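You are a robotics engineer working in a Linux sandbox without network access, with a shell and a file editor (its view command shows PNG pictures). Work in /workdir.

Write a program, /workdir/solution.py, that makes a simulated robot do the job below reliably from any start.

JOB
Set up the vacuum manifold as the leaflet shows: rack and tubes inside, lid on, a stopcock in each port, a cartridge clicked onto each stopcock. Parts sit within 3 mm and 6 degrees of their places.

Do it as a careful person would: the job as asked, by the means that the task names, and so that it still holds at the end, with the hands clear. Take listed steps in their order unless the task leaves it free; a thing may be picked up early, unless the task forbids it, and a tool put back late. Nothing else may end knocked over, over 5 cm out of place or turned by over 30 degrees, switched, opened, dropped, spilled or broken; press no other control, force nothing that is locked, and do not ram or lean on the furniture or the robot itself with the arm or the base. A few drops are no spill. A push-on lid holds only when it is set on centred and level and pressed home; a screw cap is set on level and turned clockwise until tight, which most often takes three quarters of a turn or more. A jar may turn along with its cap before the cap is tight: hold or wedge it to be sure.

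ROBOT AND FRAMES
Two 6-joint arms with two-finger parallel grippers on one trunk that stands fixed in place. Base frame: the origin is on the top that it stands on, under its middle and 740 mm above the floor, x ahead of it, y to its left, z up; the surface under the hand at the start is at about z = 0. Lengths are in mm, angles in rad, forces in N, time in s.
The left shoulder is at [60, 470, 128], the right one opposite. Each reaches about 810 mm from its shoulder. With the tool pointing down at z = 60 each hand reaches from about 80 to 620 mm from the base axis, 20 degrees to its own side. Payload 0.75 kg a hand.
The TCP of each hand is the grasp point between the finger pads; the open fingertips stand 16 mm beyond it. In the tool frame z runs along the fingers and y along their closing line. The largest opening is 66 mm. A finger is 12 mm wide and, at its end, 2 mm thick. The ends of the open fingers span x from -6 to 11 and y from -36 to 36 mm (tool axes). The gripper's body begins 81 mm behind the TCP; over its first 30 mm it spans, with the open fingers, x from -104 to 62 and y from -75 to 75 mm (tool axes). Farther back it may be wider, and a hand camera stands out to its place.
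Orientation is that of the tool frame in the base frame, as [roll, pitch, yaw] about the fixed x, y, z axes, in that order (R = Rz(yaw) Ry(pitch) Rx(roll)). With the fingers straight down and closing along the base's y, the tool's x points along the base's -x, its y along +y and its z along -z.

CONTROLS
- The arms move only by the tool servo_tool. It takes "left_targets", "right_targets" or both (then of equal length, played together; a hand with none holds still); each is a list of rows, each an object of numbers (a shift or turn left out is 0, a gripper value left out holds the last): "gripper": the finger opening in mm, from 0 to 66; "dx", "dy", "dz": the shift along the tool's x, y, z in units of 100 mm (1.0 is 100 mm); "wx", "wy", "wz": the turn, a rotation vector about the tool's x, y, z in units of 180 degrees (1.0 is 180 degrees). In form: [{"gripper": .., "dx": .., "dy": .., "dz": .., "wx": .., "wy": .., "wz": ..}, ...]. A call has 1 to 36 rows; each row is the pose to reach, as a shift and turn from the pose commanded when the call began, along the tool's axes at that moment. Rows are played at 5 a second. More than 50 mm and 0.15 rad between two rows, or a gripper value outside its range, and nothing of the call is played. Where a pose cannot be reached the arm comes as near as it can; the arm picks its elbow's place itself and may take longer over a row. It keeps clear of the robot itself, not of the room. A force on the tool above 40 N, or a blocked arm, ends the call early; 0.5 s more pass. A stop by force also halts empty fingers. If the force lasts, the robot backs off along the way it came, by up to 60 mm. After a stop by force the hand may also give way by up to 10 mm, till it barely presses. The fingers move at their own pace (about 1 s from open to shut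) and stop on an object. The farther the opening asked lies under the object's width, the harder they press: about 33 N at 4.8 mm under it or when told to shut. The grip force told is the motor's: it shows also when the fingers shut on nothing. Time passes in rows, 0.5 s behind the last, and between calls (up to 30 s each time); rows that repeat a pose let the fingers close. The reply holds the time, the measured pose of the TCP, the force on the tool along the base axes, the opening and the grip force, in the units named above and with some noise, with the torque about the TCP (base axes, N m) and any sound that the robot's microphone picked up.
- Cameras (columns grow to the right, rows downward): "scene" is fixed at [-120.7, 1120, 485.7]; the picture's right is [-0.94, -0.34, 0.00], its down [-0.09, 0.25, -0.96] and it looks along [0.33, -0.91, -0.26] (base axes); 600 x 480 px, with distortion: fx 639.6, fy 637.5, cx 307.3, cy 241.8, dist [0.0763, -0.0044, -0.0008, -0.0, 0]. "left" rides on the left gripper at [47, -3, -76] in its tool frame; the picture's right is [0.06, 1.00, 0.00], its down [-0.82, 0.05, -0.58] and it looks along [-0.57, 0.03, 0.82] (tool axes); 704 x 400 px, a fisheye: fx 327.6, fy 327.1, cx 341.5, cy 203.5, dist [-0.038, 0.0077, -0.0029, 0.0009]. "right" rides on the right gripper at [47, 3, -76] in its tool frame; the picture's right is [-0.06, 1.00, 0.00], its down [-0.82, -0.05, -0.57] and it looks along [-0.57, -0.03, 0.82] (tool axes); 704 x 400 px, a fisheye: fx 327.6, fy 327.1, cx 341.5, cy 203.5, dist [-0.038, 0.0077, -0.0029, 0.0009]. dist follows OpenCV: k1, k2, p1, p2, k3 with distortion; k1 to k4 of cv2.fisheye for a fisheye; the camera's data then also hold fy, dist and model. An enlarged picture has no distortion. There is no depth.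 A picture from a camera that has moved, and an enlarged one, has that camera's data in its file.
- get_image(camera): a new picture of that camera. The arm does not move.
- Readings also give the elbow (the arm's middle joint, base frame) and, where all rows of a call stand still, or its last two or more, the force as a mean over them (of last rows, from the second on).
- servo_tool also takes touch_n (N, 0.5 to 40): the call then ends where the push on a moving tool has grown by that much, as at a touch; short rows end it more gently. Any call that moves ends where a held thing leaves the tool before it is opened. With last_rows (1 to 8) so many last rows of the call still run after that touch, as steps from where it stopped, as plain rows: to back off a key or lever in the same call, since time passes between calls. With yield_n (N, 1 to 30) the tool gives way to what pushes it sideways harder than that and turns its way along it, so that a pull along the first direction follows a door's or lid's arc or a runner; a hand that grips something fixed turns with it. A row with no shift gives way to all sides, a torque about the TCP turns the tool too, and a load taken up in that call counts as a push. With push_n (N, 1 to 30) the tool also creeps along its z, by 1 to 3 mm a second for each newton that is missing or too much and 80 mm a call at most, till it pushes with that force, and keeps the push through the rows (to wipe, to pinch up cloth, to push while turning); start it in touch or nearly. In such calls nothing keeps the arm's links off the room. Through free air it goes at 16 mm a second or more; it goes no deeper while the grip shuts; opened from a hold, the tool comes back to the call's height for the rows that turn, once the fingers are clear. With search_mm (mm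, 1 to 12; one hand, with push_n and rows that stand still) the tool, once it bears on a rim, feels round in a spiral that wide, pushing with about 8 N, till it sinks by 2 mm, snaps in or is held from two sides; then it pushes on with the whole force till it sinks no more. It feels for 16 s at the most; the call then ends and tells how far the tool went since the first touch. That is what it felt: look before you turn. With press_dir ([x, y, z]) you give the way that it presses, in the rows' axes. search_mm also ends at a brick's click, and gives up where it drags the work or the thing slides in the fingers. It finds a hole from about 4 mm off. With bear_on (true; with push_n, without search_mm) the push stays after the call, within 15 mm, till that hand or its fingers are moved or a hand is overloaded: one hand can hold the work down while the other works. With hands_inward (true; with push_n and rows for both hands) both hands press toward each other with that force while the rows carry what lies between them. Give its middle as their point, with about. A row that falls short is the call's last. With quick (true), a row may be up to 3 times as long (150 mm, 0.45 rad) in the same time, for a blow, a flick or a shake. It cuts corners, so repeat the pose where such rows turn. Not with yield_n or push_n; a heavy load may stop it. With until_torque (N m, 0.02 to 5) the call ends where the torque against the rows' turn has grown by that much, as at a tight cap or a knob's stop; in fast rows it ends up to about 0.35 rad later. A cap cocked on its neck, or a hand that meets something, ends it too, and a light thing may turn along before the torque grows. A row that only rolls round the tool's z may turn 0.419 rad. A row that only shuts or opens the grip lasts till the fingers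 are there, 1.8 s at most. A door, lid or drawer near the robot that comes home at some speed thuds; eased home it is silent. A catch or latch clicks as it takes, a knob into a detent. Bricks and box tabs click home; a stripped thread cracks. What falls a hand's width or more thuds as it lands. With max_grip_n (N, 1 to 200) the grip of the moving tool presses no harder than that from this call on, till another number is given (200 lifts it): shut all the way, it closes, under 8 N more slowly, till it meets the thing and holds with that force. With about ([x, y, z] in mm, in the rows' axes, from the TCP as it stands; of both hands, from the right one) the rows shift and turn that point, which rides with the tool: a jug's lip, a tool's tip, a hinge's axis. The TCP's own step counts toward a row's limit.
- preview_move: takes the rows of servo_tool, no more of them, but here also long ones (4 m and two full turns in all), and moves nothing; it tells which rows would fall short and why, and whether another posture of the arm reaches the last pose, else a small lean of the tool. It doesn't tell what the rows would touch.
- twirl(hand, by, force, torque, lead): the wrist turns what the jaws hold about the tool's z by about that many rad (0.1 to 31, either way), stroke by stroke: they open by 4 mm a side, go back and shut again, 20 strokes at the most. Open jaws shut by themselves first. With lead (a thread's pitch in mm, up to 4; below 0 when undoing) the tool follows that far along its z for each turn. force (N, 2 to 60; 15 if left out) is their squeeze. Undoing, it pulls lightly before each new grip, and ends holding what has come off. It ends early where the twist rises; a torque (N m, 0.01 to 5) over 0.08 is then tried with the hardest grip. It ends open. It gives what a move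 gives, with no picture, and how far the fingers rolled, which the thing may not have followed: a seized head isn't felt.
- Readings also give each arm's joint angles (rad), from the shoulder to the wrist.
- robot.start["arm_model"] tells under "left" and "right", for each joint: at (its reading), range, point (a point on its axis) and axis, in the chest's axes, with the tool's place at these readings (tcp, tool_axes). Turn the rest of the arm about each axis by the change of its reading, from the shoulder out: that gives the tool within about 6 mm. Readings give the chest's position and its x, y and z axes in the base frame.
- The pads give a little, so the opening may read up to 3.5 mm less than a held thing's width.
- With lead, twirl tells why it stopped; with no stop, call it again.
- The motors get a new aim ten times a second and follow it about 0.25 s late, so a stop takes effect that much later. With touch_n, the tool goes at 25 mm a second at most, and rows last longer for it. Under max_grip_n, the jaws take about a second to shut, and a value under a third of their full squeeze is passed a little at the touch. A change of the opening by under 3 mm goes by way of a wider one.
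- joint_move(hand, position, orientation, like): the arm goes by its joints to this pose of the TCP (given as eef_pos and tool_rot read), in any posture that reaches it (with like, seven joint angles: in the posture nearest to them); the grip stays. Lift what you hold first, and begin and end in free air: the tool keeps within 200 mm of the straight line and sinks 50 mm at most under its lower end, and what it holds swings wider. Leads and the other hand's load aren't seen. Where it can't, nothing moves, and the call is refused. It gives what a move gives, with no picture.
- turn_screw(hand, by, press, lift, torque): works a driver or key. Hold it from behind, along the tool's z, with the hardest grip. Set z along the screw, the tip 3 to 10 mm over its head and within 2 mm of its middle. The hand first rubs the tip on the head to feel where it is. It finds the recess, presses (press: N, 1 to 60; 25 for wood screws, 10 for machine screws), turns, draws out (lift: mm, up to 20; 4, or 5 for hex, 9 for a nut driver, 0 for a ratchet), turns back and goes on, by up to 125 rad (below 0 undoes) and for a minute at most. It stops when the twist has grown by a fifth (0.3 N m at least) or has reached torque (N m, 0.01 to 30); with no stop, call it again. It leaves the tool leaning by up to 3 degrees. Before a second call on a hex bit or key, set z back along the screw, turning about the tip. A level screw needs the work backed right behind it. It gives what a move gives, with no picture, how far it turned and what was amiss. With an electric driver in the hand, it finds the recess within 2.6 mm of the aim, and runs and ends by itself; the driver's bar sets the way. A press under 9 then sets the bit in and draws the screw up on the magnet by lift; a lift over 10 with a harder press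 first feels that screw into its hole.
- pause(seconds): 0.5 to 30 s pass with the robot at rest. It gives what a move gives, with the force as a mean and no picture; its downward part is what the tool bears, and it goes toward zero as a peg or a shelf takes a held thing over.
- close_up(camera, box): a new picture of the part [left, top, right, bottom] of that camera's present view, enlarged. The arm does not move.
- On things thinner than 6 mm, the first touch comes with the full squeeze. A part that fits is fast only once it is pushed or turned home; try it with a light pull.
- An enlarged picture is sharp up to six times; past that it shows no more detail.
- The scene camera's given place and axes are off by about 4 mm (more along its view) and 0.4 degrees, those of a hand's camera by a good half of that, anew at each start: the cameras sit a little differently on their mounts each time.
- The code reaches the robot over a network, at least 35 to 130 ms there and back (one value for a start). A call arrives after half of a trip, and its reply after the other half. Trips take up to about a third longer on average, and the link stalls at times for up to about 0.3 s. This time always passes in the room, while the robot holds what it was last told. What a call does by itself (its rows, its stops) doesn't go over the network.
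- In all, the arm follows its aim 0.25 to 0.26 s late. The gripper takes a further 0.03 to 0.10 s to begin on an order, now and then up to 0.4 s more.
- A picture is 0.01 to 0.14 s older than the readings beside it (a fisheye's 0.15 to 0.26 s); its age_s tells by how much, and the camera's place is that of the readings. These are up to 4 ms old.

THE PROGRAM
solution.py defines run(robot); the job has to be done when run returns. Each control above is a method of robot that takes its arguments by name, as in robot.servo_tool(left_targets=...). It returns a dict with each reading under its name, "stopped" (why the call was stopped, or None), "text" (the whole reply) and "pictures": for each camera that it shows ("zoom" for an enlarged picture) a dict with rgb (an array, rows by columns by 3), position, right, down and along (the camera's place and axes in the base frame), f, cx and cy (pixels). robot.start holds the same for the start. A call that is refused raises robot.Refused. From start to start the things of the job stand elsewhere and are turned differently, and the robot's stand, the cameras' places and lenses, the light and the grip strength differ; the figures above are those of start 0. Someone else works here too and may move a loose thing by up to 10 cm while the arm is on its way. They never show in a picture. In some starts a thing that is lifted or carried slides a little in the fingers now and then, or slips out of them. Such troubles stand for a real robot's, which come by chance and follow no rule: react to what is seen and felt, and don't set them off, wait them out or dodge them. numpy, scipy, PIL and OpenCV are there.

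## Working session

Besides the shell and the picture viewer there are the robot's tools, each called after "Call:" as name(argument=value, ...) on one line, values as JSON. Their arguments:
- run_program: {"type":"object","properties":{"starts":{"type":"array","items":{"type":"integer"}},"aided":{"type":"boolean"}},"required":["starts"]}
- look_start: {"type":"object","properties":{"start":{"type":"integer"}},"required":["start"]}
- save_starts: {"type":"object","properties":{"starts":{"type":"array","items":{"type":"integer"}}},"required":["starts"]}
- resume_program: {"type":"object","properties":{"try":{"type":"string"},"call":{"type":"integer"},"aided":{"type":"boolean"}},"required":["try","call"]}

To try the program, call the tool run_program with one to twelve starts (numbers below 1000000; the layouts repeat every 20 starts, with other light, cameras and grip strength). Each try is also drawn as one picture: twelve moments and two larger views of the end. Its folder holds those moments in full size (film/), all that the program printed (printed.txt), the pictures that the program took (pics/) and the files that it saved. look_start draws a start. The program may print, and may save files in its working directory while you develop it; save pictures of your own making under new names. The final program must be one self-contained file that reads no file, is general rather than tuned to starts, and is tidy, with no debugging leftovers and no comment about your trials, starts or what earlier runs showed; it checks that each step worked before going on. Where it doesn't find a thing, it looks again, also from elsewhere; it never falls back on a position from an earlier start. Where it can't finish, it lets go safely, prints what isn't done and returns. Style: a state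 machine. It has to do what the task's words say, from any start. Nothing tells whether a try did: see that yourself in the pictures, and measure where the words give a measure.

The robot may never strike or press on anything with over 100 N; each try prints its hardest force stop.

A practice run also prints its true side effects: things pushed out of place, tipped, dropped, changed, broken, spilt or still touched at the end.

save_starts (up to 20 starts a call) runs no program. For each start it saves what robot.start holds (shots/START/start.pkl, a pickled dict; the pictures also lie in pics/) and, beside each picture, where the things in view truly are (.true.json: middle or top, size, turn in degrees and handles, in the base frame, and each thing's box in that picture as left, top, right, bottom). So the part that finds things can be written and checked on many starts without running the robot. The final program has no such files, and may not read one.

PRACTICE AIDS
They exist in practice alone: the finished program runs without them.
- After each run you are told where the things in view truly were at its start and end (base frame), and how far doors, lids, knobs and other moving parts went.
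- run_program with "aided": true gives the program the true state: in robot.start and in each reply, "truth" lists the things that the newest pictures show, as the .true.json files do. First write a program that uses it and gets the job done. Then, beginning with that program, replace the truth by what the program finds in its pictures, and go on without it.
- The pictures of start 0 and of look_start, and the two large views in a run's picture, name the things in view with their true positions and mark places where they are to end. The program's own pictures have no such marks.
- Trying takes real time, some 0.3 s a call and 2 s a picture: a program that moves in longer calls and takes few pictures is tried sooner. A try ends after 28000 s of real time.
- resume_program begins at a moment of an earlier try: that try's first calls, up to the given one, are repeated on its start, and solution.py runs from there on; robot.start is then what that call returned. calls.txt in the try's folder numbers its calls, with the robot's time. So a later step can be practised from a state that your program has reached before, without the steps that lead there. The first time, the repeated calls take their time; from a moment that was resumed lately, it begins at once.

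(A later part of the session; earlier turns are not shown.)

```bash
cd /workdir; cat src/c_*.py src/d_*.py
```

```text
# ---------------------------------------------------------------- pictures and edge fitting

def sample(image, pixels):
    flat = pixels.reshape(-1, 2).astype(np.float32)
    rows = np.concatenate([flat, np.zeros((-len(flat) % 512, 2), np.float32)]).reshape(-1, 512, 2)
    out = cv2.remap(image, rows, None, cv2.INTER_LINEAR, borderMode=cv2.BORDER_REPLICATE)
    return out.reshape(-1, 3)[:len(flat)].reshape(pixels.shape[:-1] + (3,))


def response(step, contrast):
    """How well a measured colour step agrees with the expected one; weak ones may go either way."""
    size = np.sqrt((step * step) @ np.float32([1, 2, 2]))
    signed = (step * unit(contrast).astype(np.float32)).sum(-1)
    sure = (np.abs(contrast[..., 0]) > .3) | (norm(contrast[..., 1:]) > .2)
    return np.where(sure, signed, np.maximum(signed, .7 * size))


@lru_cache(None)
def template(kind, direction):
    """A few edge points of that kind as seen from that direction, favouring the ones that stand out."""
    box = bounds(kind)
    points, _, side, contrast = outline(SHAPES[kind], box.corners.mean(0) + 350 * unit(direction), box.size / 35)
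    worth = np.cumsum(np.minimum(norm(contrast), .5) + .06)
    return np.float32([points, side, contrast])[:, np.searchsorted(worth, (np.arange(56) + .5) / 56 * worth[-1])]


class Picture:
    """A close-up. Poses handed to its methods are in the camera's frame."""

    def __init__(self, data, arm):
        self.arm, self.f, self.middle = arm, data['f'], np.array([data['cx'], data['cy']])
        rgb = cv2.GaussianBlur(np.asarray(data['rgb'], np.float32), (0, 0), .8)
        plain = rgb[::6, ::6].reshape(-1, 3)
        plain = plain[(plain.min(1) > 40) & (plain.max(1) < np.minimum(250, 1.35 * plain.min(1)))]
        white = np.median(plain / plain.mean(1, keepdims=True), 0) if len(plain) > 200 else np.ones(3)
        mix = np.array([[1 / 3, 1 / 3, 1 / 3], [1, -1, 0], [.5, .5, -1]]) / white
        self.levels = [cv2.transform(rgb, mix)]
        for _ in range(4):
            self.levels.append(cv2.pyrDown(self.levels[-1]))
        self.free = np.zeros(rgb.shape[:2], bool)
        self.free[3:-3, 3:-3] = True

    def pixels(self, points):
        return points[..., :2] * (self.f / np.maximum(points[..., 2:], 2)) + self.middle.astype(points.dtype)

    def rays(self, pixels):
        flat = (np.asarray(pixels, float) - self.middle) / self.f
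        return unit(np.concatenate([flat, np.ones_like(flat[..., :1])], -1))

    def depths(self, solids, M, margin):
        """How far away these solids, grown by the margin, are at each pixel."""
        (rows, columns), back = self.free.shape, inverse(M)
        rays = self.rays(np.mgrid[2:columns:4, 2:rows:4].T)
        depths = first_hit(solids, back[:3, 3], carry(back, rays.reshape(-1, 3)), -margin)
        return cv2.resize(depths.reshape(rays.shape[:2]), (columns, rows), interpolation=cv2.INTER_NEAREST)

    def shows(self, pixels):
        rows, columns = self.free.shape
        return self.free[np.clip(pixels[..., 1], 0, rows - 1).astype(int), np.clip(pixels[..., 0], 0, columns - 1).astype(int)]

    def coloured(self, paint):
        light, red, yellow = np.moveaxis(self.levels[0], -1, 0)
        red, yellow = red / (light + 15), yellow / (light + 15)
        return self.free & {
            'red': (red > .42) & (red > 1.15 * yellow), 'green': (red < -.27) & (yellow > -.12),
            'blue': (yellow < -.36) & (red < -.1), 'brass': (yellow > .42) & (red > .1) & (red < .8 * yellow)}[paint]

    def blobs(self, paint):
        """Sight lines to the patches of that colour, with their solid angles."""
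        _, _, stats, middles = cv2.connectedComponentsWithStats(self.coloured(paint).astype(np.uint8))
        return [(ray, area * ray[2] ** 3 / self.f ** 2)
                for ray, area in zip(self.rays(middles[1:]), stats[1:, 4]) if area >= 6]

    def support(self, kind, poses, blur, plain):
        """For each pose, the evidence for that kind's edges, from blur mm to both sides; plain weighs the uncoloured ones."""
        eyes = unit(-np.einsum('nji,nj->ni', poses[:, :3, :3], place(poses, bounds(kind).corners.mean(0))))
        keys, which = np.unique(np.round(eyes * 3.5).astype(int), axis=0, return_inverse=True)
        points, side, contrast = np.stack([template(kind, tuple(key)) for key in keys], 1)[:, which.ravel()]
        level = int(np.clip(np.log2(blur * self.f / max(np.median(poses[:, 2, 3]), 50)) + .3, 0, len(self.levels) - 1))
        poses = poses.astype(np.float32)
        inner, outer = (self.pixels((points + sign * np.float32(blur) * side) @ poses[:, :3, :3].transpose(0, 2, 1)
                                    + poses[:, None, :3, 3]) for sign in (-1, 1))
        a, b = (sample(self.levels[level], at / 2 ** level) for at in (inner, outer))
        evidence = response((a - b) / ((a + b)[..., :1] / 2 + 15), contrast)
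        vivid = norm(contrast[..., 1:]) > .2
        evidence = np.tanh(evidence / np.where(vivid, .4, np.clip(blur / 10, .08, .25))) * (self.shows(inner) & self.shows(outer))
        weights = np.where(vivid, 1, plain)
        return (evidence * weights).sum(1) / (weights.sum(1) + 3)

    def sift(self, kind, poses, S, blurs, pivot=(0, 0, 0), plain=1.):
        """Keeps the best supported poses and scatters new ones round them, ever more finely; best first."""
        for blur, finer in zip(blurs, blurs[1:]):
            best = poses[np.argsort(-self.support(kind, poses, blur, plain))[:30]]
            steps = scatter(S * (finer / blurs[0]) ** 2, (12, len(best)))
            poses = np.r_[best, (nudged(best @ pose(pivot), steps) @ pose(np.negative(pivot))).reshape(-1, 4, 4)]
        return poses[np.argsort(-self.support(kind, poses, blurs[-1], plain))]


class Fit:
    """Draws a model's edges onto those in the picture, from the pose M and within the prior (M0, S)."""

    def __init__(self, picture, edges, M, M0, S, reaches):
        self.M, self.count, self.matched, self.least, self.colour, self.merit, self.surprise = M, 0, 0, 0, 0, 0, 0
        stiffness = np.linalg.inv(S + 1e-8 * np.eye(6))
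        fineness = max(1, .13 * picture.f / M[2, 3])
        for reach in (int(reach * fineness) for reach in reaches):
            points, tangents, side, contrast = edges(self.M)
            arms = points @ self.M[:3, :3].T
            seen = arms + self.M[:3, 3]
            at = picture.pixels(seen)
            keep = picture.shows(at)
            if keep.sum() < 8:
                return
            arms, seen, at, contrast = arms[keep], seen[keep], at[keep], contrast[keep]
            along = unit(picture.pixels(seen + .1 * tangents[keep] @ self.M[:3, :3].T) - at)
            across = along[:, ::-1] * [-1, 1]
            outward = picture.pixels(seen + .1 * side[keep] @ self.M[:3, :3].T) - at
            across *= np.where((outward * across).sum(1) < 0, -1, 1)[:, None]
            offsets, strength = self.peaks(picture, at, along, across, contrast, reach + 2)
            slope = np.c_[across, -(across * seen[:, :2]).sum(1) / seen[:, 2]] * picture.f / seen[:, 2:]
            J = np.c_[slope, np.cross(arms, slope)]
            step, rows, astray = np.zeros(6), np.arange(len(J)), between(M0, self.M)
            for scale in np.geomspace(reach, max(reach / 3, .7), 4):
                weights = strength / (1 + ((offsets - (J @ step)[:, None]) / scale) ** 2) ** 2
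                best = weights.argmax(1)
                weighted = J.T * weights[rows, best] * (.15 / scale ** 2)
                self.H, pull = weighted @ J, weighted @ offsets[rows, best]
                step = np.linalg.solve(self.H + stiffness, pull - stiffness @ astray)
            self.M, self.pull = nudged(self.M, step), pull - self.H @ step
        tolerance = max(1.1, .25 * picture.f / self.M[2, 3])
        good = (np.abs(offsets[rows, best] - J @ step) < tolerance) & (strength[rows, best] > 0)
        bright, plain = norm(contrast[:, 1:]) > .35, np.clip(norm(contrast), .1, .3)
        self.count, self.matched = len(J), np.average(good, weights=plain)
        whole, found = ((J.T * (plain * these)) @ J + 5 * stiffness for these in (1, good))
        self.least = np.linalg.eigvals(np.linalg.solve(whole, found)).real.min()  # the share matched in the worst direction
        self.colour = good[bright].mean() if bright.sum() > 5 else self.matched
        self.merit = (good * np.sqrt(strength[rows, best])).sum() / (len(J) + 10) * (1 + .3 * self.least)
        astray = between(M0, self.M)
        self.surprise = astray @ stiffness @ astray

    def sound(self):
        return self.matched > .55 and self.colour > .45 and self.least > .15 and self.surprise < 30

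    @staticmethod
    def peaks(picture, at, along, across, contrast, reach):
        """The candidate edges on a short line across each model edge: offsets in pixels, and weights."""
        line = at[:, None] + np.arange(-reach - 2, reach + 3)[:, None] * across[:, None]
        profile = sum(sample(picture.levels[0], line + d * along[:, None]) for d in (-1.5, 0, 1.5)) / 3
        step = (profile[:, :-2] - profile[:, 2:]) / (profile[..., :1].mean(1, keepdims=True) + 15)
        r = response(step, contrast[:, None]) * picture.shows(line[:, 1:-1])
        a, b, c = r[:, :-2], r[:, 1:-1], r[:, 2:]
        peak = (b > a) & (b >= c) & (b > np.clip(3.5 * np.median(np.abs(np.diff(step[..., 0]))), .01, .025))
        offsets = np.arange(-reach, reach + 1) + peak * .5 * (a - c) / np.where(peak, a - 2 * b + c, 1)
        b = b * peak
        return offsets, np.clip(b / .2, 0, 1) ** .7 * np.sqrt(b / (b.max(1, keepdims=True) + 1e-6))


# ---------------------------------------------------------------- the filter

def spread(shift, degrees):
    """The covariance of a step."""
    return np.diag(np.r_[np.broadcast_to(shift, 3), np.broadcast_to(degrees, 3) * DEG] ** 2)


def lever(arm):
    """Maps a body's step at one point to its step at another, arm away."""
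    return np.eye(6) - np.kron([[0, 1], [0, 0]], skew(arm))


def twice(T):
    return np.kron(np.eye(2), T[:3, :3])


class Node:
    """A pose on a parent's (or on the table), with six uncertain numbers in the filter."""

    def __init__(self, world, parent, local, doubt):
        self.world, self.parent, self.local = world, parent, local
        self.rows = slice(len(world.P), len(world.P) + 6)
        world.P = np.pad(world.P, (0, 6))
        world.nodes.append(self)
        self.blur(doubt)

    @property
    def pose(self):
        return self.parent.pose @ self.local if self.parent else self.local

    def slope(self):
        """How the filter's numbers nudge this pose."""
        J, above = np.zeros((6, len(self.world.P))), np.eye(4)
        if self.parent:
            above = self.parent.pose
            J = lever(above[:3, :3] @ self.local[:3, 3]) @ self.parent.slope()
        J[:, self.rows] += twice(above)
        return J

    def seen_from(self, frame):
        """This pose in another node's frame, and its slope."""
        if frame is None:
            return self.pose, self.slope()
        A, B = frame.pose, self.pose
        return inverse(A) @ B, twice(A).T @ (self.slope() - lever(B[:3, 3] - A[:3, 3]) @ frame.slope())

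    def expected(self, frame):
        M, J = self.seen_from(frame)
        return M, J @ self.world.P @ J.T

    def correct(self, step):
        self.local = nudged(self.local, step)

    def blur(self, doubt):
        self.world.P[self.rows, self.rows] += doubt

    def attach(self, parent, doubt):
        """From now on it rides on that parent."""
        self.local, J = self.seen_from(parent)
        self.parent, P = parent, self.world.P
        P[self.rows] = J @ P
        P[:, self.rows] = P @ J.T
        self.blur(doubt)

    def reset(self, parent, local, doubt):
        self.parent, self.local = parent, local
        self.world.P[self.rows], self.world.P[:, self.rows] = 0, 0
        self.blur(doubt)

    def observe(self, frame, M, H, pull=0, floor=0):
        """Takes in that this pose is M in that frame, with information H; floor is what no measure resolves."""
        P, applied = self.world.P, np.zeros(len(self.world.P))
        for _ in range(2):
            now, J = self.seen_from(frame)
            gain = P @ J.T @ np.linalg.inv(np.eye(6) + H @ (J @ P @ J.T + floor))
            total = gain @ (H @ (between(now, M) + J @ applied) + pull)
            for node in self.world.nodes:
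                node.correct((total - applied)[node.rows])
            applied = total
        P -= gain @ H @ J @ P
        P[:] = (P + P.T) / 2


class Thing(Node):
    def __init__(self, world, kind, parent, local, doubt):
        super().__init__(world, parent, local, doubt)
        self.kind, self.solids, self.box = kind, SHAPES[kind], bounds(kind)
        self.seat, self.misses, self.clicked = None, 0, False

    @property
    def middle(self):
        return place(self.pose, self.box.corners.mean(0))

    @property
    def corners(self):
        return carry(self.pose, self.box.corners)

    def distance(self, points):
        return self.box.distance(carry(inverse(self.pose), points))
```

```bash
cd /workdir; cat src/e_*.py src/f_*.py
```

```text
# ---------------------------------------------------------------- an arm with its camera

SLACK = np.array([4.5, 2.4, 2.8, 2.6, 1, 4.1]) / 1000  # friction: how far each joint trails its command, unloaded
SIGNS = {'left': (-1, 1, 1, -1, 1, -1), 'right': 1}  # of the joint readings
STIFFNESS = np.array([75, 240, 227, 50, 80, 30]) * 1000  # N mm / rad


def dense(side, path, shift, turn):
    """The joint path with its steps cut up so that none moves the tool by more than that."""
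    out = [path[0]]
    for a, b in zip(path, path[1:]):
        T = frames(side, np.linspace(a, b, 9))[6]
        size = max(np.max(norm(between(A, B).reshape(2, 3)) / (shift, turn)) for A, B in zip(T, T[1:]))
        out += list(np.linspace(a, b, int(8.3 * size) + 2)[1:])
    return np.array(out)


def sag(side, q):
    """How far each joint's command has to lie off it to bear the arm's own weight."""
    F = frames(side, q)
    lumps = (F[2, :3, 3], 1, 2), (F[3, :3, 3], .8, 3), (place(F[6], (-10, 0, -120)), .9, 6)
    moment = sum(mass * np.cross(at - F[:6, :3, 3], Z) * (np.arange(6) < borne)[:, None] for at, mass, borne in lumps)
    return np.einsum('nij,nj,ni->n', F[:6, :3, :3], AXES, moment) * (0, 2, 2, 11, 6.5, 0) * 1e-5


def camera_pose(data):
    T = pose(data['position'])
    u, _, v = np.linalg.svd(np.c_[data['right'], data['down'], data['along']])
    T[:3, :3] = u @ v
    return T


class Arm(Node):
    """Its numbers in the filter are the errors of the six joint readings."""

    def __init__(self, world, robot, side):
        super().__init__(world, None, np.zeros(6), np.diag((np.array([.7, .7, .7, 1.3, .7, 2.7]) * DEG) ** 2))
        self.robot, self.side, self.held, self.clicked = robot, side, None, False
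        self.note(robot.start)
        self.optics = {key: robot.start['pictures'][side][key] for key in ('f', 'fy', 'cx', 'cy', 'dist')}
        self.extent = np.array(robot.start['pictures'][side]['rgb'].shape[1::-1])
        self.mount = inverse(frames(side, self.reading)[6]) @ camera_pose(robot.start['pictures'][side])
        self.lens = Node(world, self, self.mount, spread(2.5, .3))
        self.tips = Thing(world, 'fingertips', self, np.eye(4), spread(.3, .2))
        self.command, self.trim = self.reading + sag(side, self.reading), np.zeros(6)
        self.push = np.zeros(3)  # the force that the hand is to exert

    @property
    def q(self):
        return self.reading + self.local

    @property
    def pose(self):
        return frames(self.side, self.q)[6]

    def slope(self):
        J = np.zeros((6, len(self.world.P)))
        J[:, self.rows] = jacobian(self.side, self.q)
        return J

    def correct(self, step):
        self.local = self.local + step

    def note(self, reply):
        T = frames(self.side, np.delete(reply[self.side + '_joint angles'], 2) * SIGNS[self.side])[6]
        T[:3, 3] = reply[self.side + '_eef_pos']
        self.reading = joints(self.side, T)
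        self.gap, self.force = reply[self.side + '_finger_gap'], np.array(reply[self.side + '_contact_force'])
        self.clicked |= 'snap' in reply['text'] or 'click' in reply['text']

    def wake(self):
        """Commands the pose that the arm is in, so that the command is known from here on."""
        T = frames(self.side, self.command)[6]
        angles = heading(T[2, [2, 1]]), -np.arcsin(T[2, 0]), heading(T[:2, 0])
        self.note(self.robot.joint_move(hand=self.side, position=T[:3, 3].tolist(), orientation=[float(a) for a in angles]))

    def play(self, commands, gap=None, pace=1., **options):
        """Runs through these joint commands; a stop is Trouble."""
        commands = dense(self.side, [self.command, *commands], 45 * pace, .14 * pace)[1:]
        for chunk in np.array_split(commands, -(-len(commands) // 36)):
            poses = inverse(frames(self.side, self.command)[6]) @ frames(self.side, chunk)[6]
            steps = [between(np.eye(4), T) / np.repeat([100, np.pi], 3) for T in poses]
            rows = [dict(zip(('dx', 'dy', 'dz', 'wx', 'wy', 'wz'), step.tolist())) for step in steps]
            if gap is not None:
                rows[0]['gripper'] = float(gap)
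            reply = self.robot.servo_tool(**{self.side + '_targets': rows}, **options)
            self.note(reply)
            self.command = self.reading if reply['stopped'] else chunk[-1]
            if reply['stopped']:
                raise Trouble(f"the {self.side} arm stopped: {reply['stopped']}")

    def grip(self, gap):
        self.play([self.command] * 2, gap)

    def lead(self, reading, way):
        """The command that brings the joints to this reading when they move that way."""
        droop = sag(self.side, reading) + self.push @ jacobian(self.side, reading)[:3] / STIFFNESS
        return reading + droop + self.trim + way * (SLACK + .5 * np.abs(droop))

    def follow(self, path, learn=0., **options):
        """Takes the true joints along the path, and learns that share of how far they fall short."""
        path = np.array([self.q, *path]) - self.local
        self.blur(np.diag(np.abs(np.diff(path, axis=0)).sum(0) * 1e-3 ** 2))
        ways = np.clip(np.diff(path, axis=0) / 1e-4, -1, 1)
        commands = [self.lead(reading, way) for reading, way in zip(path[1:], ways)]
        self.play(commands + [commands[-1]] * 2 + [self.lead(path[-1], 0)], **options)
        self.trim = .98 * self.trim + learn * np.abs(ways[-1]) * np.clip(path[-1] - self.reading, -.004, .004)

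    def glide(self, T, step=2., learn=.15, **options):
        """Takes the tool straight to that pose, step mm a row."""
        whole = between(self.pose, T)
        rows = int(max(norm(whole[:3]), 200 * norm(whole[3:]), 12) / step) + 1
        path = joints(self.side, nudged(self.pose, np.linspace(0, whole, rows + 1)[1:]))
        if not np.isfinite(path).all() or np.abs(np.diff(np.r_[[self.q], path], axis=0)).max() > .5:
            raise Trouble(f'the {self.side} arm cannot go straight there')
        self.follow(path, learn, **options)

    def press(self, force):
        """Presses down with this force on what the hand touches."""
        extra = -force * jacobian(self.side, self.reading)[2] / STIFFNESS
        self.play([self.command + share * extra for share in (*np.linspace(0, 1, int(force / 2) + 2)[1:], 1, 1)])

    def ease(self):
        """Lets up, so that the hand stays where it is."""
        rest = self.lead(self.reading, 0)
        self.play([(self.command + rest) / 2, rest])

    def fisheye(self, points):
        """Where points in the camera's frame show in its whole picture."""
        angle = np.arctan2(norm(points[..., :2]), points[..., 2])
        angle = angle * np.polyval(np.r_[self.optics['dist'][::-1], 1], angle ** 2)
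        return (unit(points[..., :2]) * angle[..., None] * (self.optics['f'], self.optics['fy'])
                + (self.optics['cx'], self.optics['cy']))

    def close_up(self, points, margin=0.):
        """A picture round these points of the room, with the fingers masked."""
        at = self.fisheye(carry(inverse(self.lens.pose), points))
        low, high = np.clip(at.min(0) - margin, 0, self.extent), np.clip(at.max(0) + margin, 0, self.extent)
        half = np.clip((high - low).max() / 2, 45, self.extent[1] / 2)
        middle = np.clip((low + high) / 2, half, self.extent - half)
        box = [int(edge) for edge in np.r_[middle - half, middle + half]]
        return self.develop(self.robot.close_up(camera=self.side, box=box)['pictures']['zoom'])

    def develop(self, data):
        self.reading = joints(self.side, camera_pose(data) @ inverse(self.mount))
        picture = Picture(data, self)
        if self.gap > OPEN - 1.5 and self.tips.expected(self.lens)[1][0, 0] > .2 ** 2:
            self.world.track(picture, self.tips, loose=False)
        hand = picture.depths(jaws(self.gap), inverse(self.lens.local), .3 + 2 * np.sqrt(self.lens.expected(self)[1][0, 0]))
        picture.free &= hand >= (picture.depths(self.held.solids, self.held.seen_from(self.lens)[0], 2) if self.held else np.inf)
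        return picture


# ---------------------------------------------------------------- what is where

BIG = ('tube tray', 'parts tray', 'rack', 'lid', 'tank', 'leaflet')
MARKS = {'stopcock': ('red', 45, ((0, 6, 18), (0, -10, 18))), 'cartridge': ('green', 170, ((0, 0, 60),))}  # mm2, places
ROUND = ('tube', 'cartridge')
ROUGH = {'tube tray': 4, 'parts tray': 3, 'leaflet': 12}  # how much less exact these models are
DOTS = np.array([(u + scale * x, v - .27 * scale * x, 0, red) for x in SLOTS for u, v, scale, red in (  # on the leaflet
    (54.5, 194, .335, 1), (-151, 79, .326, 1), (-48.5, 80, .262, 1), (-48.5, 92.5, .262, -1), (53, 109, .33, -1))])
COUNTS = {**dict.fromkeys(BIG, 1), 'tube': 6, 'stopcock': 6, 'cartridge': 6}
ON_TABLE = Block((-60, -590, -10), (730, 590, 100))
Hint = namedtuple('Hint', 'kind at eye')


def meet(eye, rays, height):
    """Where falling sight lines come to that height."""
    return eye + rays * ((height - eye[2]) / np.minimum(rays[..., 2], -.01))[..., None]


def resting(kind, n):
    """Random poses over the origin in which a small part stands or lies, on the table or on something low."""
    spin, yaw = RANDOM.uniform(-np.pi, np.pi, (2, n))
    tilt = np.where(RANDOM.random(n) < (.1 if kind in ROUND else .4), 0, RANDOM.normal(90, 11, n)) * DEG
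    T = turned(Z, yaw) @ turned(Y, tilt) @ turned(Z, spin)
    corners = np.concatenate([solid.corners for solid in SHAPES[kind]])
    T[:, 2, 3] = RANDOM.choice([0, 0, 0, 4, 4, 11, 18, 32], n) - (T[:, 2, :3] @ corners.T).min(1)
    return T


def loosely(kind, T, shift, degrees):
    """The covariance of a step that takes a part at T about its middle; a round part's spin is left out."""
    moved = twice(T) @ lever(-bounds(kind).corners.mean(0))
    return moved @ spread(shift, (degrees, degrees, degrees * (kind not in ROUND))) @ moved.T


def resolution(thing, M):
    """The covariance of what one picture cannot tell about a pose in the camera's frame."""
    size, distance, ray = thing.box.size, norm(M[:3, 3]), unit(M[:3, 3])
    R = spread(.08 + distance / 1800, 14 / size + distance / 5000)
    R[:3, :3] += np.outer(ray, ray) * (distance * (.1 / size + .002)) ** 2
    return R * ROUGH.get(thing.kind, 1) ** 2


class World:
    """The filter's covariance P, the things found so far, and hints: where colours suggest a small part."""

    def __init__(self):
        self.P, self.nodes, self.things, self.hints = np.zeros((0, 0)), [], [], []
        self.table = Node(self, None, np.eye(4), spread(0, 0))
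        self.clutter = 300  # things not yet found may be as high as this
        self.strayed = {}  # where a thing of that kind was when it went missing

    def all(self, kind):
        return [thing for thing in self.things if thing.kind == kind]

    def the(self, kind):
        return next(iter(self.all(kind)), None)

    def add(self, kind, parent, local, doubt):
        self.things.append(Thing(self, kind, parent, local, doubt))
        return self.things[-1]

    def missing(self, kind):
        return len(self.all(kind)) < COUNTS[kind] or (kind in BIG and kind in self.strayed)

    def lose(self, thing):
        """A small part is forgotten; a big one keeps what is on it, and stays in the way till it is found again."""
        self.strayed[thing.kind], thing.seat = thing.middle, None
        if thing.kind not in BIG:
            self.things.remove(thing)
        elif isinstance(thing.parent, Arm):
            thing.reset(None, pose(thing.pose[:3, 3] * (1, 1, 0), heading(thing.pose[:3, 0]) * Z), spread(30, 10))

    def hidden(self, eye, points, but=None):
        """Which of these points the known things hide from the eye."""
        out = first_hit(POLE, eye, points) < 1
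        for thing in self.things:
            back = inverse(thing.pose)
            start, ends = place(back, eye), carry(back, points)
            near = np.flatnonzero(thing.box.hit(start, ends - start, 0) < 1)
            if len(near) and thing is not but:
                out[near] |= first_hit(thing.solids, start, ends[near], -.2) < 1 - 1.5 / norm(ends[near] - start)
        return out

    def edges(self, picture, kind, but=None):
        """A function from a pose in the camera's frame to the edges that would show."""
        C = picture.arm.lens.pose

        def visible(M):
            found = outline(SHAPES[kind], inverse(M)[:3, 3], max(5 * norm(M[:3, 3]) / picture.f, .4))
            keep = found[0][:, 2] > -2 if kind == 'fingertips' else ~self.hidden(C[:3, 3], carry(C @ M, found[0]), but)
            return [column[keep] for column in found]
        return visible

    def share(self, picture, kind, M, but=None):
        """How much of the outline shows."""
        C, points = picture.arm.lens.pose, outline(SHAPES[kind], inverse(M)[:3, 3], bounds(kind).size / 20)[0]
        shows = picture.shows(picture.pixels(carry(M, points))) & (carry(M, points)[:, 2] > 20)
        return np.mean(shows & ~self.hidden(C[:3, 3], carry(C @ M, points), but)) if shows.any() else 0.

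    def locate(self, picture, thing, extra, searches):
        """The best fit within what is known of the thing's pose, widened by extra."""
        M0, S = thing.expected(picture.arm.lens)
        S, edges, pixel = S + extra, self.edges(picture, thing.kind, thing), norm(M0[:3, 3]) / picture.f
        doubt = np.sqrt(np.trace(S[:2, :2]) + np.trace(S[3:, 3:]) * (thing.box.size / 4) ** 2)
        S = S + resolution(thing, M0)
        fit = Fit(picture, edges, M0, M0, S, (int(np.clip(2 * doubt / pixel, 5, 14)), 5, 3))
        for _ in range(searches):
            if doubt < 3 * pixel or fit.matched > .78:
                break
            blurs = np.geomspace(np.clip(doubt / 2, 2 * pixel, thing.box.size / 10), max(1.5 * pixel, .4), 4)
            start = picture.sift(thing.kind, nudged(M0, scatter(S, 400)), S / 4, blurs)[0]
            fit = max(fit, Fit(picture, edges, start, M0, S, (7, 4, 3)), key=lambda f: f.merit)
        return fit

    def track(self, picture, thing, searches=1, loose=True):
        """Refits a known thing, allowing a loose one to have shifted. True: seen, False: gone, None: out of sight."""
        lens = picture.arm.lens
        if self.share(picture, thing.kind, thing.seen_from(lens)[0], thing) < (.01 if thing.kind in BIG else .25):
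            return None
        fit, shifted = self.locate(picture, thing, 0, min(searches, 2)), False
        if fit.count < 25:
            return None
        flat = thing.kind in BIG and not isinstance(thing.parent, Arm)
        extra = spread((3, 3, .5), (.2, .2, 2)) if flat else loosely(thing.kind, thing.local, 3, 400 / thing.box.size)
        if loose and not (fit.sound() and (searches == 1 or fit.matched > .72)):
            axes = twice(thing.seen_from(lens)[0] @ inverse(thing.local))
            other = self.locate(picture, thing, axes @ extra @ axes.T, searches)
            shifted = other.sound() and other.matched > .62 and (other.merit > 1.15 * fit.merit or not fit.sound())
        if shifted:
            fit = other
            thing.blur(extra)
        if fit.sound():
            thing.observe(lens, fit.M, fit.H, fit.pull, resolution(thing, fit.M))
        return bool(fit.sound())

    def update(self, picture, chief=(), reach=250, kinds=COUNTS):
        """Refits the chief things and the near ones, the best known first, and spots new ones; returns those seen."""
        seen, eye = [], picture.arm.lens.pose[None, :3, 3]
        shut = self.the('lid') and self.the('lid').seat
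        for thing in sorted(self.things, key=lambda thing: (thing.parent is not picture.arm, -thing.box.size)):
            inside = shut and thing.kind in ('rack', 'tube')
            if thing in chief or (thing.kind in kinds and thing.distance(eye) < reach and not inside):
                found = self.track(picture, thing, 4 if thing in chief else 1)
                if found:
                    seen.append(thing)
                thing.misses = 0 if found else thing.misses + (found is False)
        return seen + self.spot(picture)

    def propose(self, picture, kind, poses, doubt, blurs):
        """The best fit that a search among these poses in the room leads to, either way round."""
        C, S = picture.arm.lens.expected(None)
        best = picture.sift(kind, inverse(C) @ poses, twice(C).T @ doubt @ twice(C), blurs)[0]
        moved = lever((C @ best)[:3, 3] - C[:3, 3])
        S = twice(C).T @ (4 * doubt + moved @ S @ moved.T) @ twice(C)
        fits = [Fit(picture, self.edges(picture, kind, self.the(kind) if kind in BIG else None), M, M, S, (8, 5, 3))
                for M in (best, best @ (pose(90 * Z, np.pi * X) if kind == 'tube' else turned(Z, np.pi)))]
        return max(fits, key=lambda fit: fit.merit)

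    def discover(self, picture):
        """Searches the picture for the missing things that have no coloured mark."""
        back, free = inverse(picture.arm.lens.pose), picture.free
        for kind in filter(self.missing, (*BIG[:-1], 'tube')):
            for thing in self.things:
                if thing.kind in ('tube', 'cartridge', 'leaflet') if kind == 'tube' else 'tray' in thing.kind and kind not in ('rack', 'lid'):
                    picture.free = picture.free & np.isinf(picture.depths(thing.solids[:2], back @ thing.pose, 2))
            places = self.places(picture, kind)
            if len(places) > 500:
                (self.find_tube if kind == 'tube' else self.find_upright)(picture, kind, places)
            picture.free = free
        if self.missing('leaflet'):
            self.find_leaflet(picture)

    def places(self, picture, kind):
        """Random places on the table that the picture shows, most of them near where such a thing went missing."""
        C, pixels = picture.arm.lens.pose, RANDOM.uniform(0, picture.free.shape[::-1], (16000, 2))
        places = meet(C[:3, 3], picture.rays(pixels) @ C[:3, :3].T, 0)
        if kind in self.strayed:
            places[:10000] = RANDOM.normal(self.strayed[kind], 70, (10000, 3)) * (1, 1, 0)
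        return places[picture.shows(picture.pixels(carry(inverse(C), places))) & (ON_TABLE.distance(places) < 0)]

    def find_upright(self, picture, kind, places):
        poses = pose(places, np.outer(RANDOM.uniform(-np.pi, np.pi, len(places)), Z))
        fit = self.propose(picture, kind, poses, spread((10, 10, 5), (1.5, 1.5, 6)), (12, 12, 8, 5, 3, 2))
        if 'tray' in kind:
            other = 'tube tray' if kind == 'parts tray' else 'parts tray'
            rival = self.propose(picture, other, np.array([picture.arm.lens.pose @ fit.M]), spread(2, .3), (2, 2))
            kind, fit = max((kind, fit), (other, rival), key=lambda pair: pair[1].merit)
        if fit.sound() and self.share(picture, kind, fit.M, self.the(kind)) > .65 and self.missing(kind):
            self.adopt(picture, kind, fit)

    def find_tube(self, picture, kind, places):
        if kind not in self.strayed:
            return
        poses = resting(kind, len(places))
        poses[:, :2, 3] = places[:, :2] - 45 * poses[:, :2, 2]
        holes = [owner.pose @ pose(spots) for name, spots, _ in (SEATS[kind], STATIONS[kind]) for owner in self.all(name)]
        for poses, doubt, blurs in ((np.concatenate(holes), spread(1, 1), (2, 1.5, 1)), (poses, spread(5, 5), (5, 5, 3, 2, 1.3))):
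            fit = self.propose(picture, kind, poses, doubt, blurs)
            if fit.sound() and fit.matched > .7 and self.share(picture, kind, fit.M) > .3:
                return self.enter(picture, kind, fit)

    def find_leaflet(self, picture):
        """Its edges are faint, but its drawings show rows of red handles and green bands."""
        C, dots = picture.arm.lens.pose, carry(LEAN, DOTS[:, :3])
        tint = picture.levels[0] / (picture.levels[0][..., :1] + 15)
        tint = (cv2.GaussianBlur(tint, (0, 0), 1) - cv2.GaussianBlur(tint, (0, 0), 7)) * picture.free[..., None]
        peaks = np.argwhere((tint == cv2.dilate(tint, np.ones((5, 5))))[..., 1] & (tint[..., 1] > .06))
        rays = picture.rays(peaks[np.argsort(-tint[(*peaks.T, 1)])[:80], ::-1]) @ C[:3, :3].T
        turns = turned(Z, np.arange(0, 360, 4) * DEG)
        poses = np.concatenate([pose(meet(C[:3, 3], rays, dot[2]))[:, None] @ turns @ pose(-dot) for dot in dots[10:13]])
        poses = poses[ON_TABLE.distance(poses[:, 0, :3, 3]) < 30].reshape(-1, 4, 4)
        if not len(poses):
            return
        for reach in (6, 4, 2, 1, 0):
            at = picture.pixels(carry(inverse(C) @ poses, dots))
            score = (np.tanh(sample(tint, at)[..., 1] * DOTS[:, 3] / .06) * picture.shows(at)).sum(1)
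            best = poses[np.argsort(-score)[:20]]
            steps = scatter(spread(reach, (reach / 5, reach / 5, reach / 3)), (60, len(best)))
            poses = np.r_[best, nudged(best, steps).reshape(-1, 4, 4)]
        if score.max() > max(19, .8 * picture.shows(at[score.argmax()]).sum()):
            M = inverse(C) @ best[0]
            S = twice(C).T @ loosely('leaflet', best[0], 6, 2) @ twice(C)
            self.adopt(picture, 'leaflet', Fit(picture, self.edges(picture, 'leaflet'), M, M, S, (8, 5, 3)))

    def adopt(self, picture, kind, fit):
        """Adds a big thing, on the table or on the tray under it."""
        lens = picture.arm.lens
        W = lens.pose @ fit.M
        raised = kind in ('rack', 'lid')
        level = pose((*W[:2, 3], 2 * raised), heading(W[:3, 0]) * Z)
        thing = self.the(kind) or self.add(kind, None, level, 0)
        thing.reset(None, level, spread((30, 30, .2 + 2 * raised), (.05 + .5 * raised,) * 2 + (20,)))
        thing.observe(lens, fit.M, fit.H, fit.pull, resolution(thing, fit.M))
        self.strayed.pop(kind, None)
        for at in STATIONS['tube'][1] if kind == 'tube tray' else ():
            self.add('tube', thing, pose(at), spread((1, 1, .5), (1, 1, 0)))

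    def explains(self, eye, ray, kind):
        """Whether a patch of that kind's colour on this sight line may be on a known thing."""
        for thing in self.things:
            back = inverse(thing.pose)
            if thing.kind == kind and (thing.parent or not thing.misses):
                if norm(np.cross(carry(thing.pose, MARKS[kind][2]) - eye, ray)).min() < 8 + norm(thing.middle - eye) / 60:
                    return True
            elif thing.kind == 'leaflet' or thing.kind == 'tank':
                solid = thing.solids[0 if thing.kind == 'leaflet' else -2]
                if np.isfinite(solid.hit(place(back, eye), ray[None] @ back[:3, :3].T, -2)):
                    return True
        return False

    def spot(self, picture):
        """Makes small parts of the unexplained coloured patches that show sharply enough, and hints of the rest."""
        lens, found = picture.arm.lens, []
        eye, back = lens.pose[:3, 3], inverse(lens.pose)
        self.hints = [hint for hint in self.hints
                      if not picture.shows(picture.pixels(place(back, hint.at))) or self.hidden(eye, hint.at[None])[0]]
        for kind, (paint, area, marks) in MARKS.items():
            for ray, size in sorted(picture.blobs(paint), key=lambda blob: -blob[1])[:40]:
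                ray = back[:3, :3].T @ ray
                at = meet(eye, ray, np.array([15, 45]))
                at = at[int(self.hidden(eye, at[:1])[0])]
                if ON_TABLE.distance(at[None]) > 0 or not .15 < size * norm(at - eye) ** 2 / area < 4 or self.explains(eye, ray, kind):
                    continue
                part = self.identify(picture, kind, ray) if norm(at - eye) / picture.f < .42 else None
                if part:
                    found.append(part)
                elif all(hint.kind != kind or norm(hint.at - at) > 15 for hint in self.hints):
                    self.hints.append(Hint(kind, at, eye))
        self.hints = [hint for hint in self.hints if not self.explains(hint.eye, unit(hint.at - hint.eye), hint.kind)]
        return found

    def identify(self, picture, kind, ray):
        """The small part whose coloured mark lies on this sight line, if its shape fits there."""
        lens, marks = picture.arm.lens, MARKS[kind][2]
        poses = resting(kind, 4000)
        at = carry(poses, marks)[np.arange(4000), np.arange(4000) % len(marks)]
        poses[:, :3, 3] += meet(lens.pose[:3, 3], ray, at[:, 2]) - at
        poses = picture.sift(kind, inverse(lens.pose) @ poses, spread((1.2, 1.2, 5), 6), (2, 2, 1.4, 1, .7), marks[0], .05)[:30]
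        fits = []
        for flip in pose(marks[0]) @ turned(Y, [0, np.pi]) @ pose(np.negative(marks[0])):
            M = picture.sift(kind, poses @ flip, spread((.3, .3, 3), 3), (.8, .8, .6, .45), marks[0])[0]
            fits.append(Fit(picture, self.edges(picture, kind), M, M, loosely(kind, M, 5, 8), (7, 4, 3)))
        fit = max(fits, key=lambda fit: fit.merit)
        return self.enter(picture, kind, fit) if fit.sound() and self.share(picture, kind, fit.M) > .6 else None

    def enter(self, picture, kind, fit):
        """Adds a small part, or takes the fit for a known one that is about there."""
        lens = picture.arm.lens
        W = lens.pose @ fit.M
        near = [old for old in self.all(kind) if norm(old.middle - place(W, old.box.corners.mean(0))) < (20 if old.misses else 7)]
        thing = near[0] if near else self.add(kind, None, W, 0)
        local = inverse(thing.parent.pose) @ W if thing.parent else W
        thing.reset(thing.parent, local, loosely(kind, local, 30, 30))
        thing.observe(lens, fit.M, fit.H, fit.pull, resolution(thing, fit.M))
        thing.misses = 0
        return thing
```

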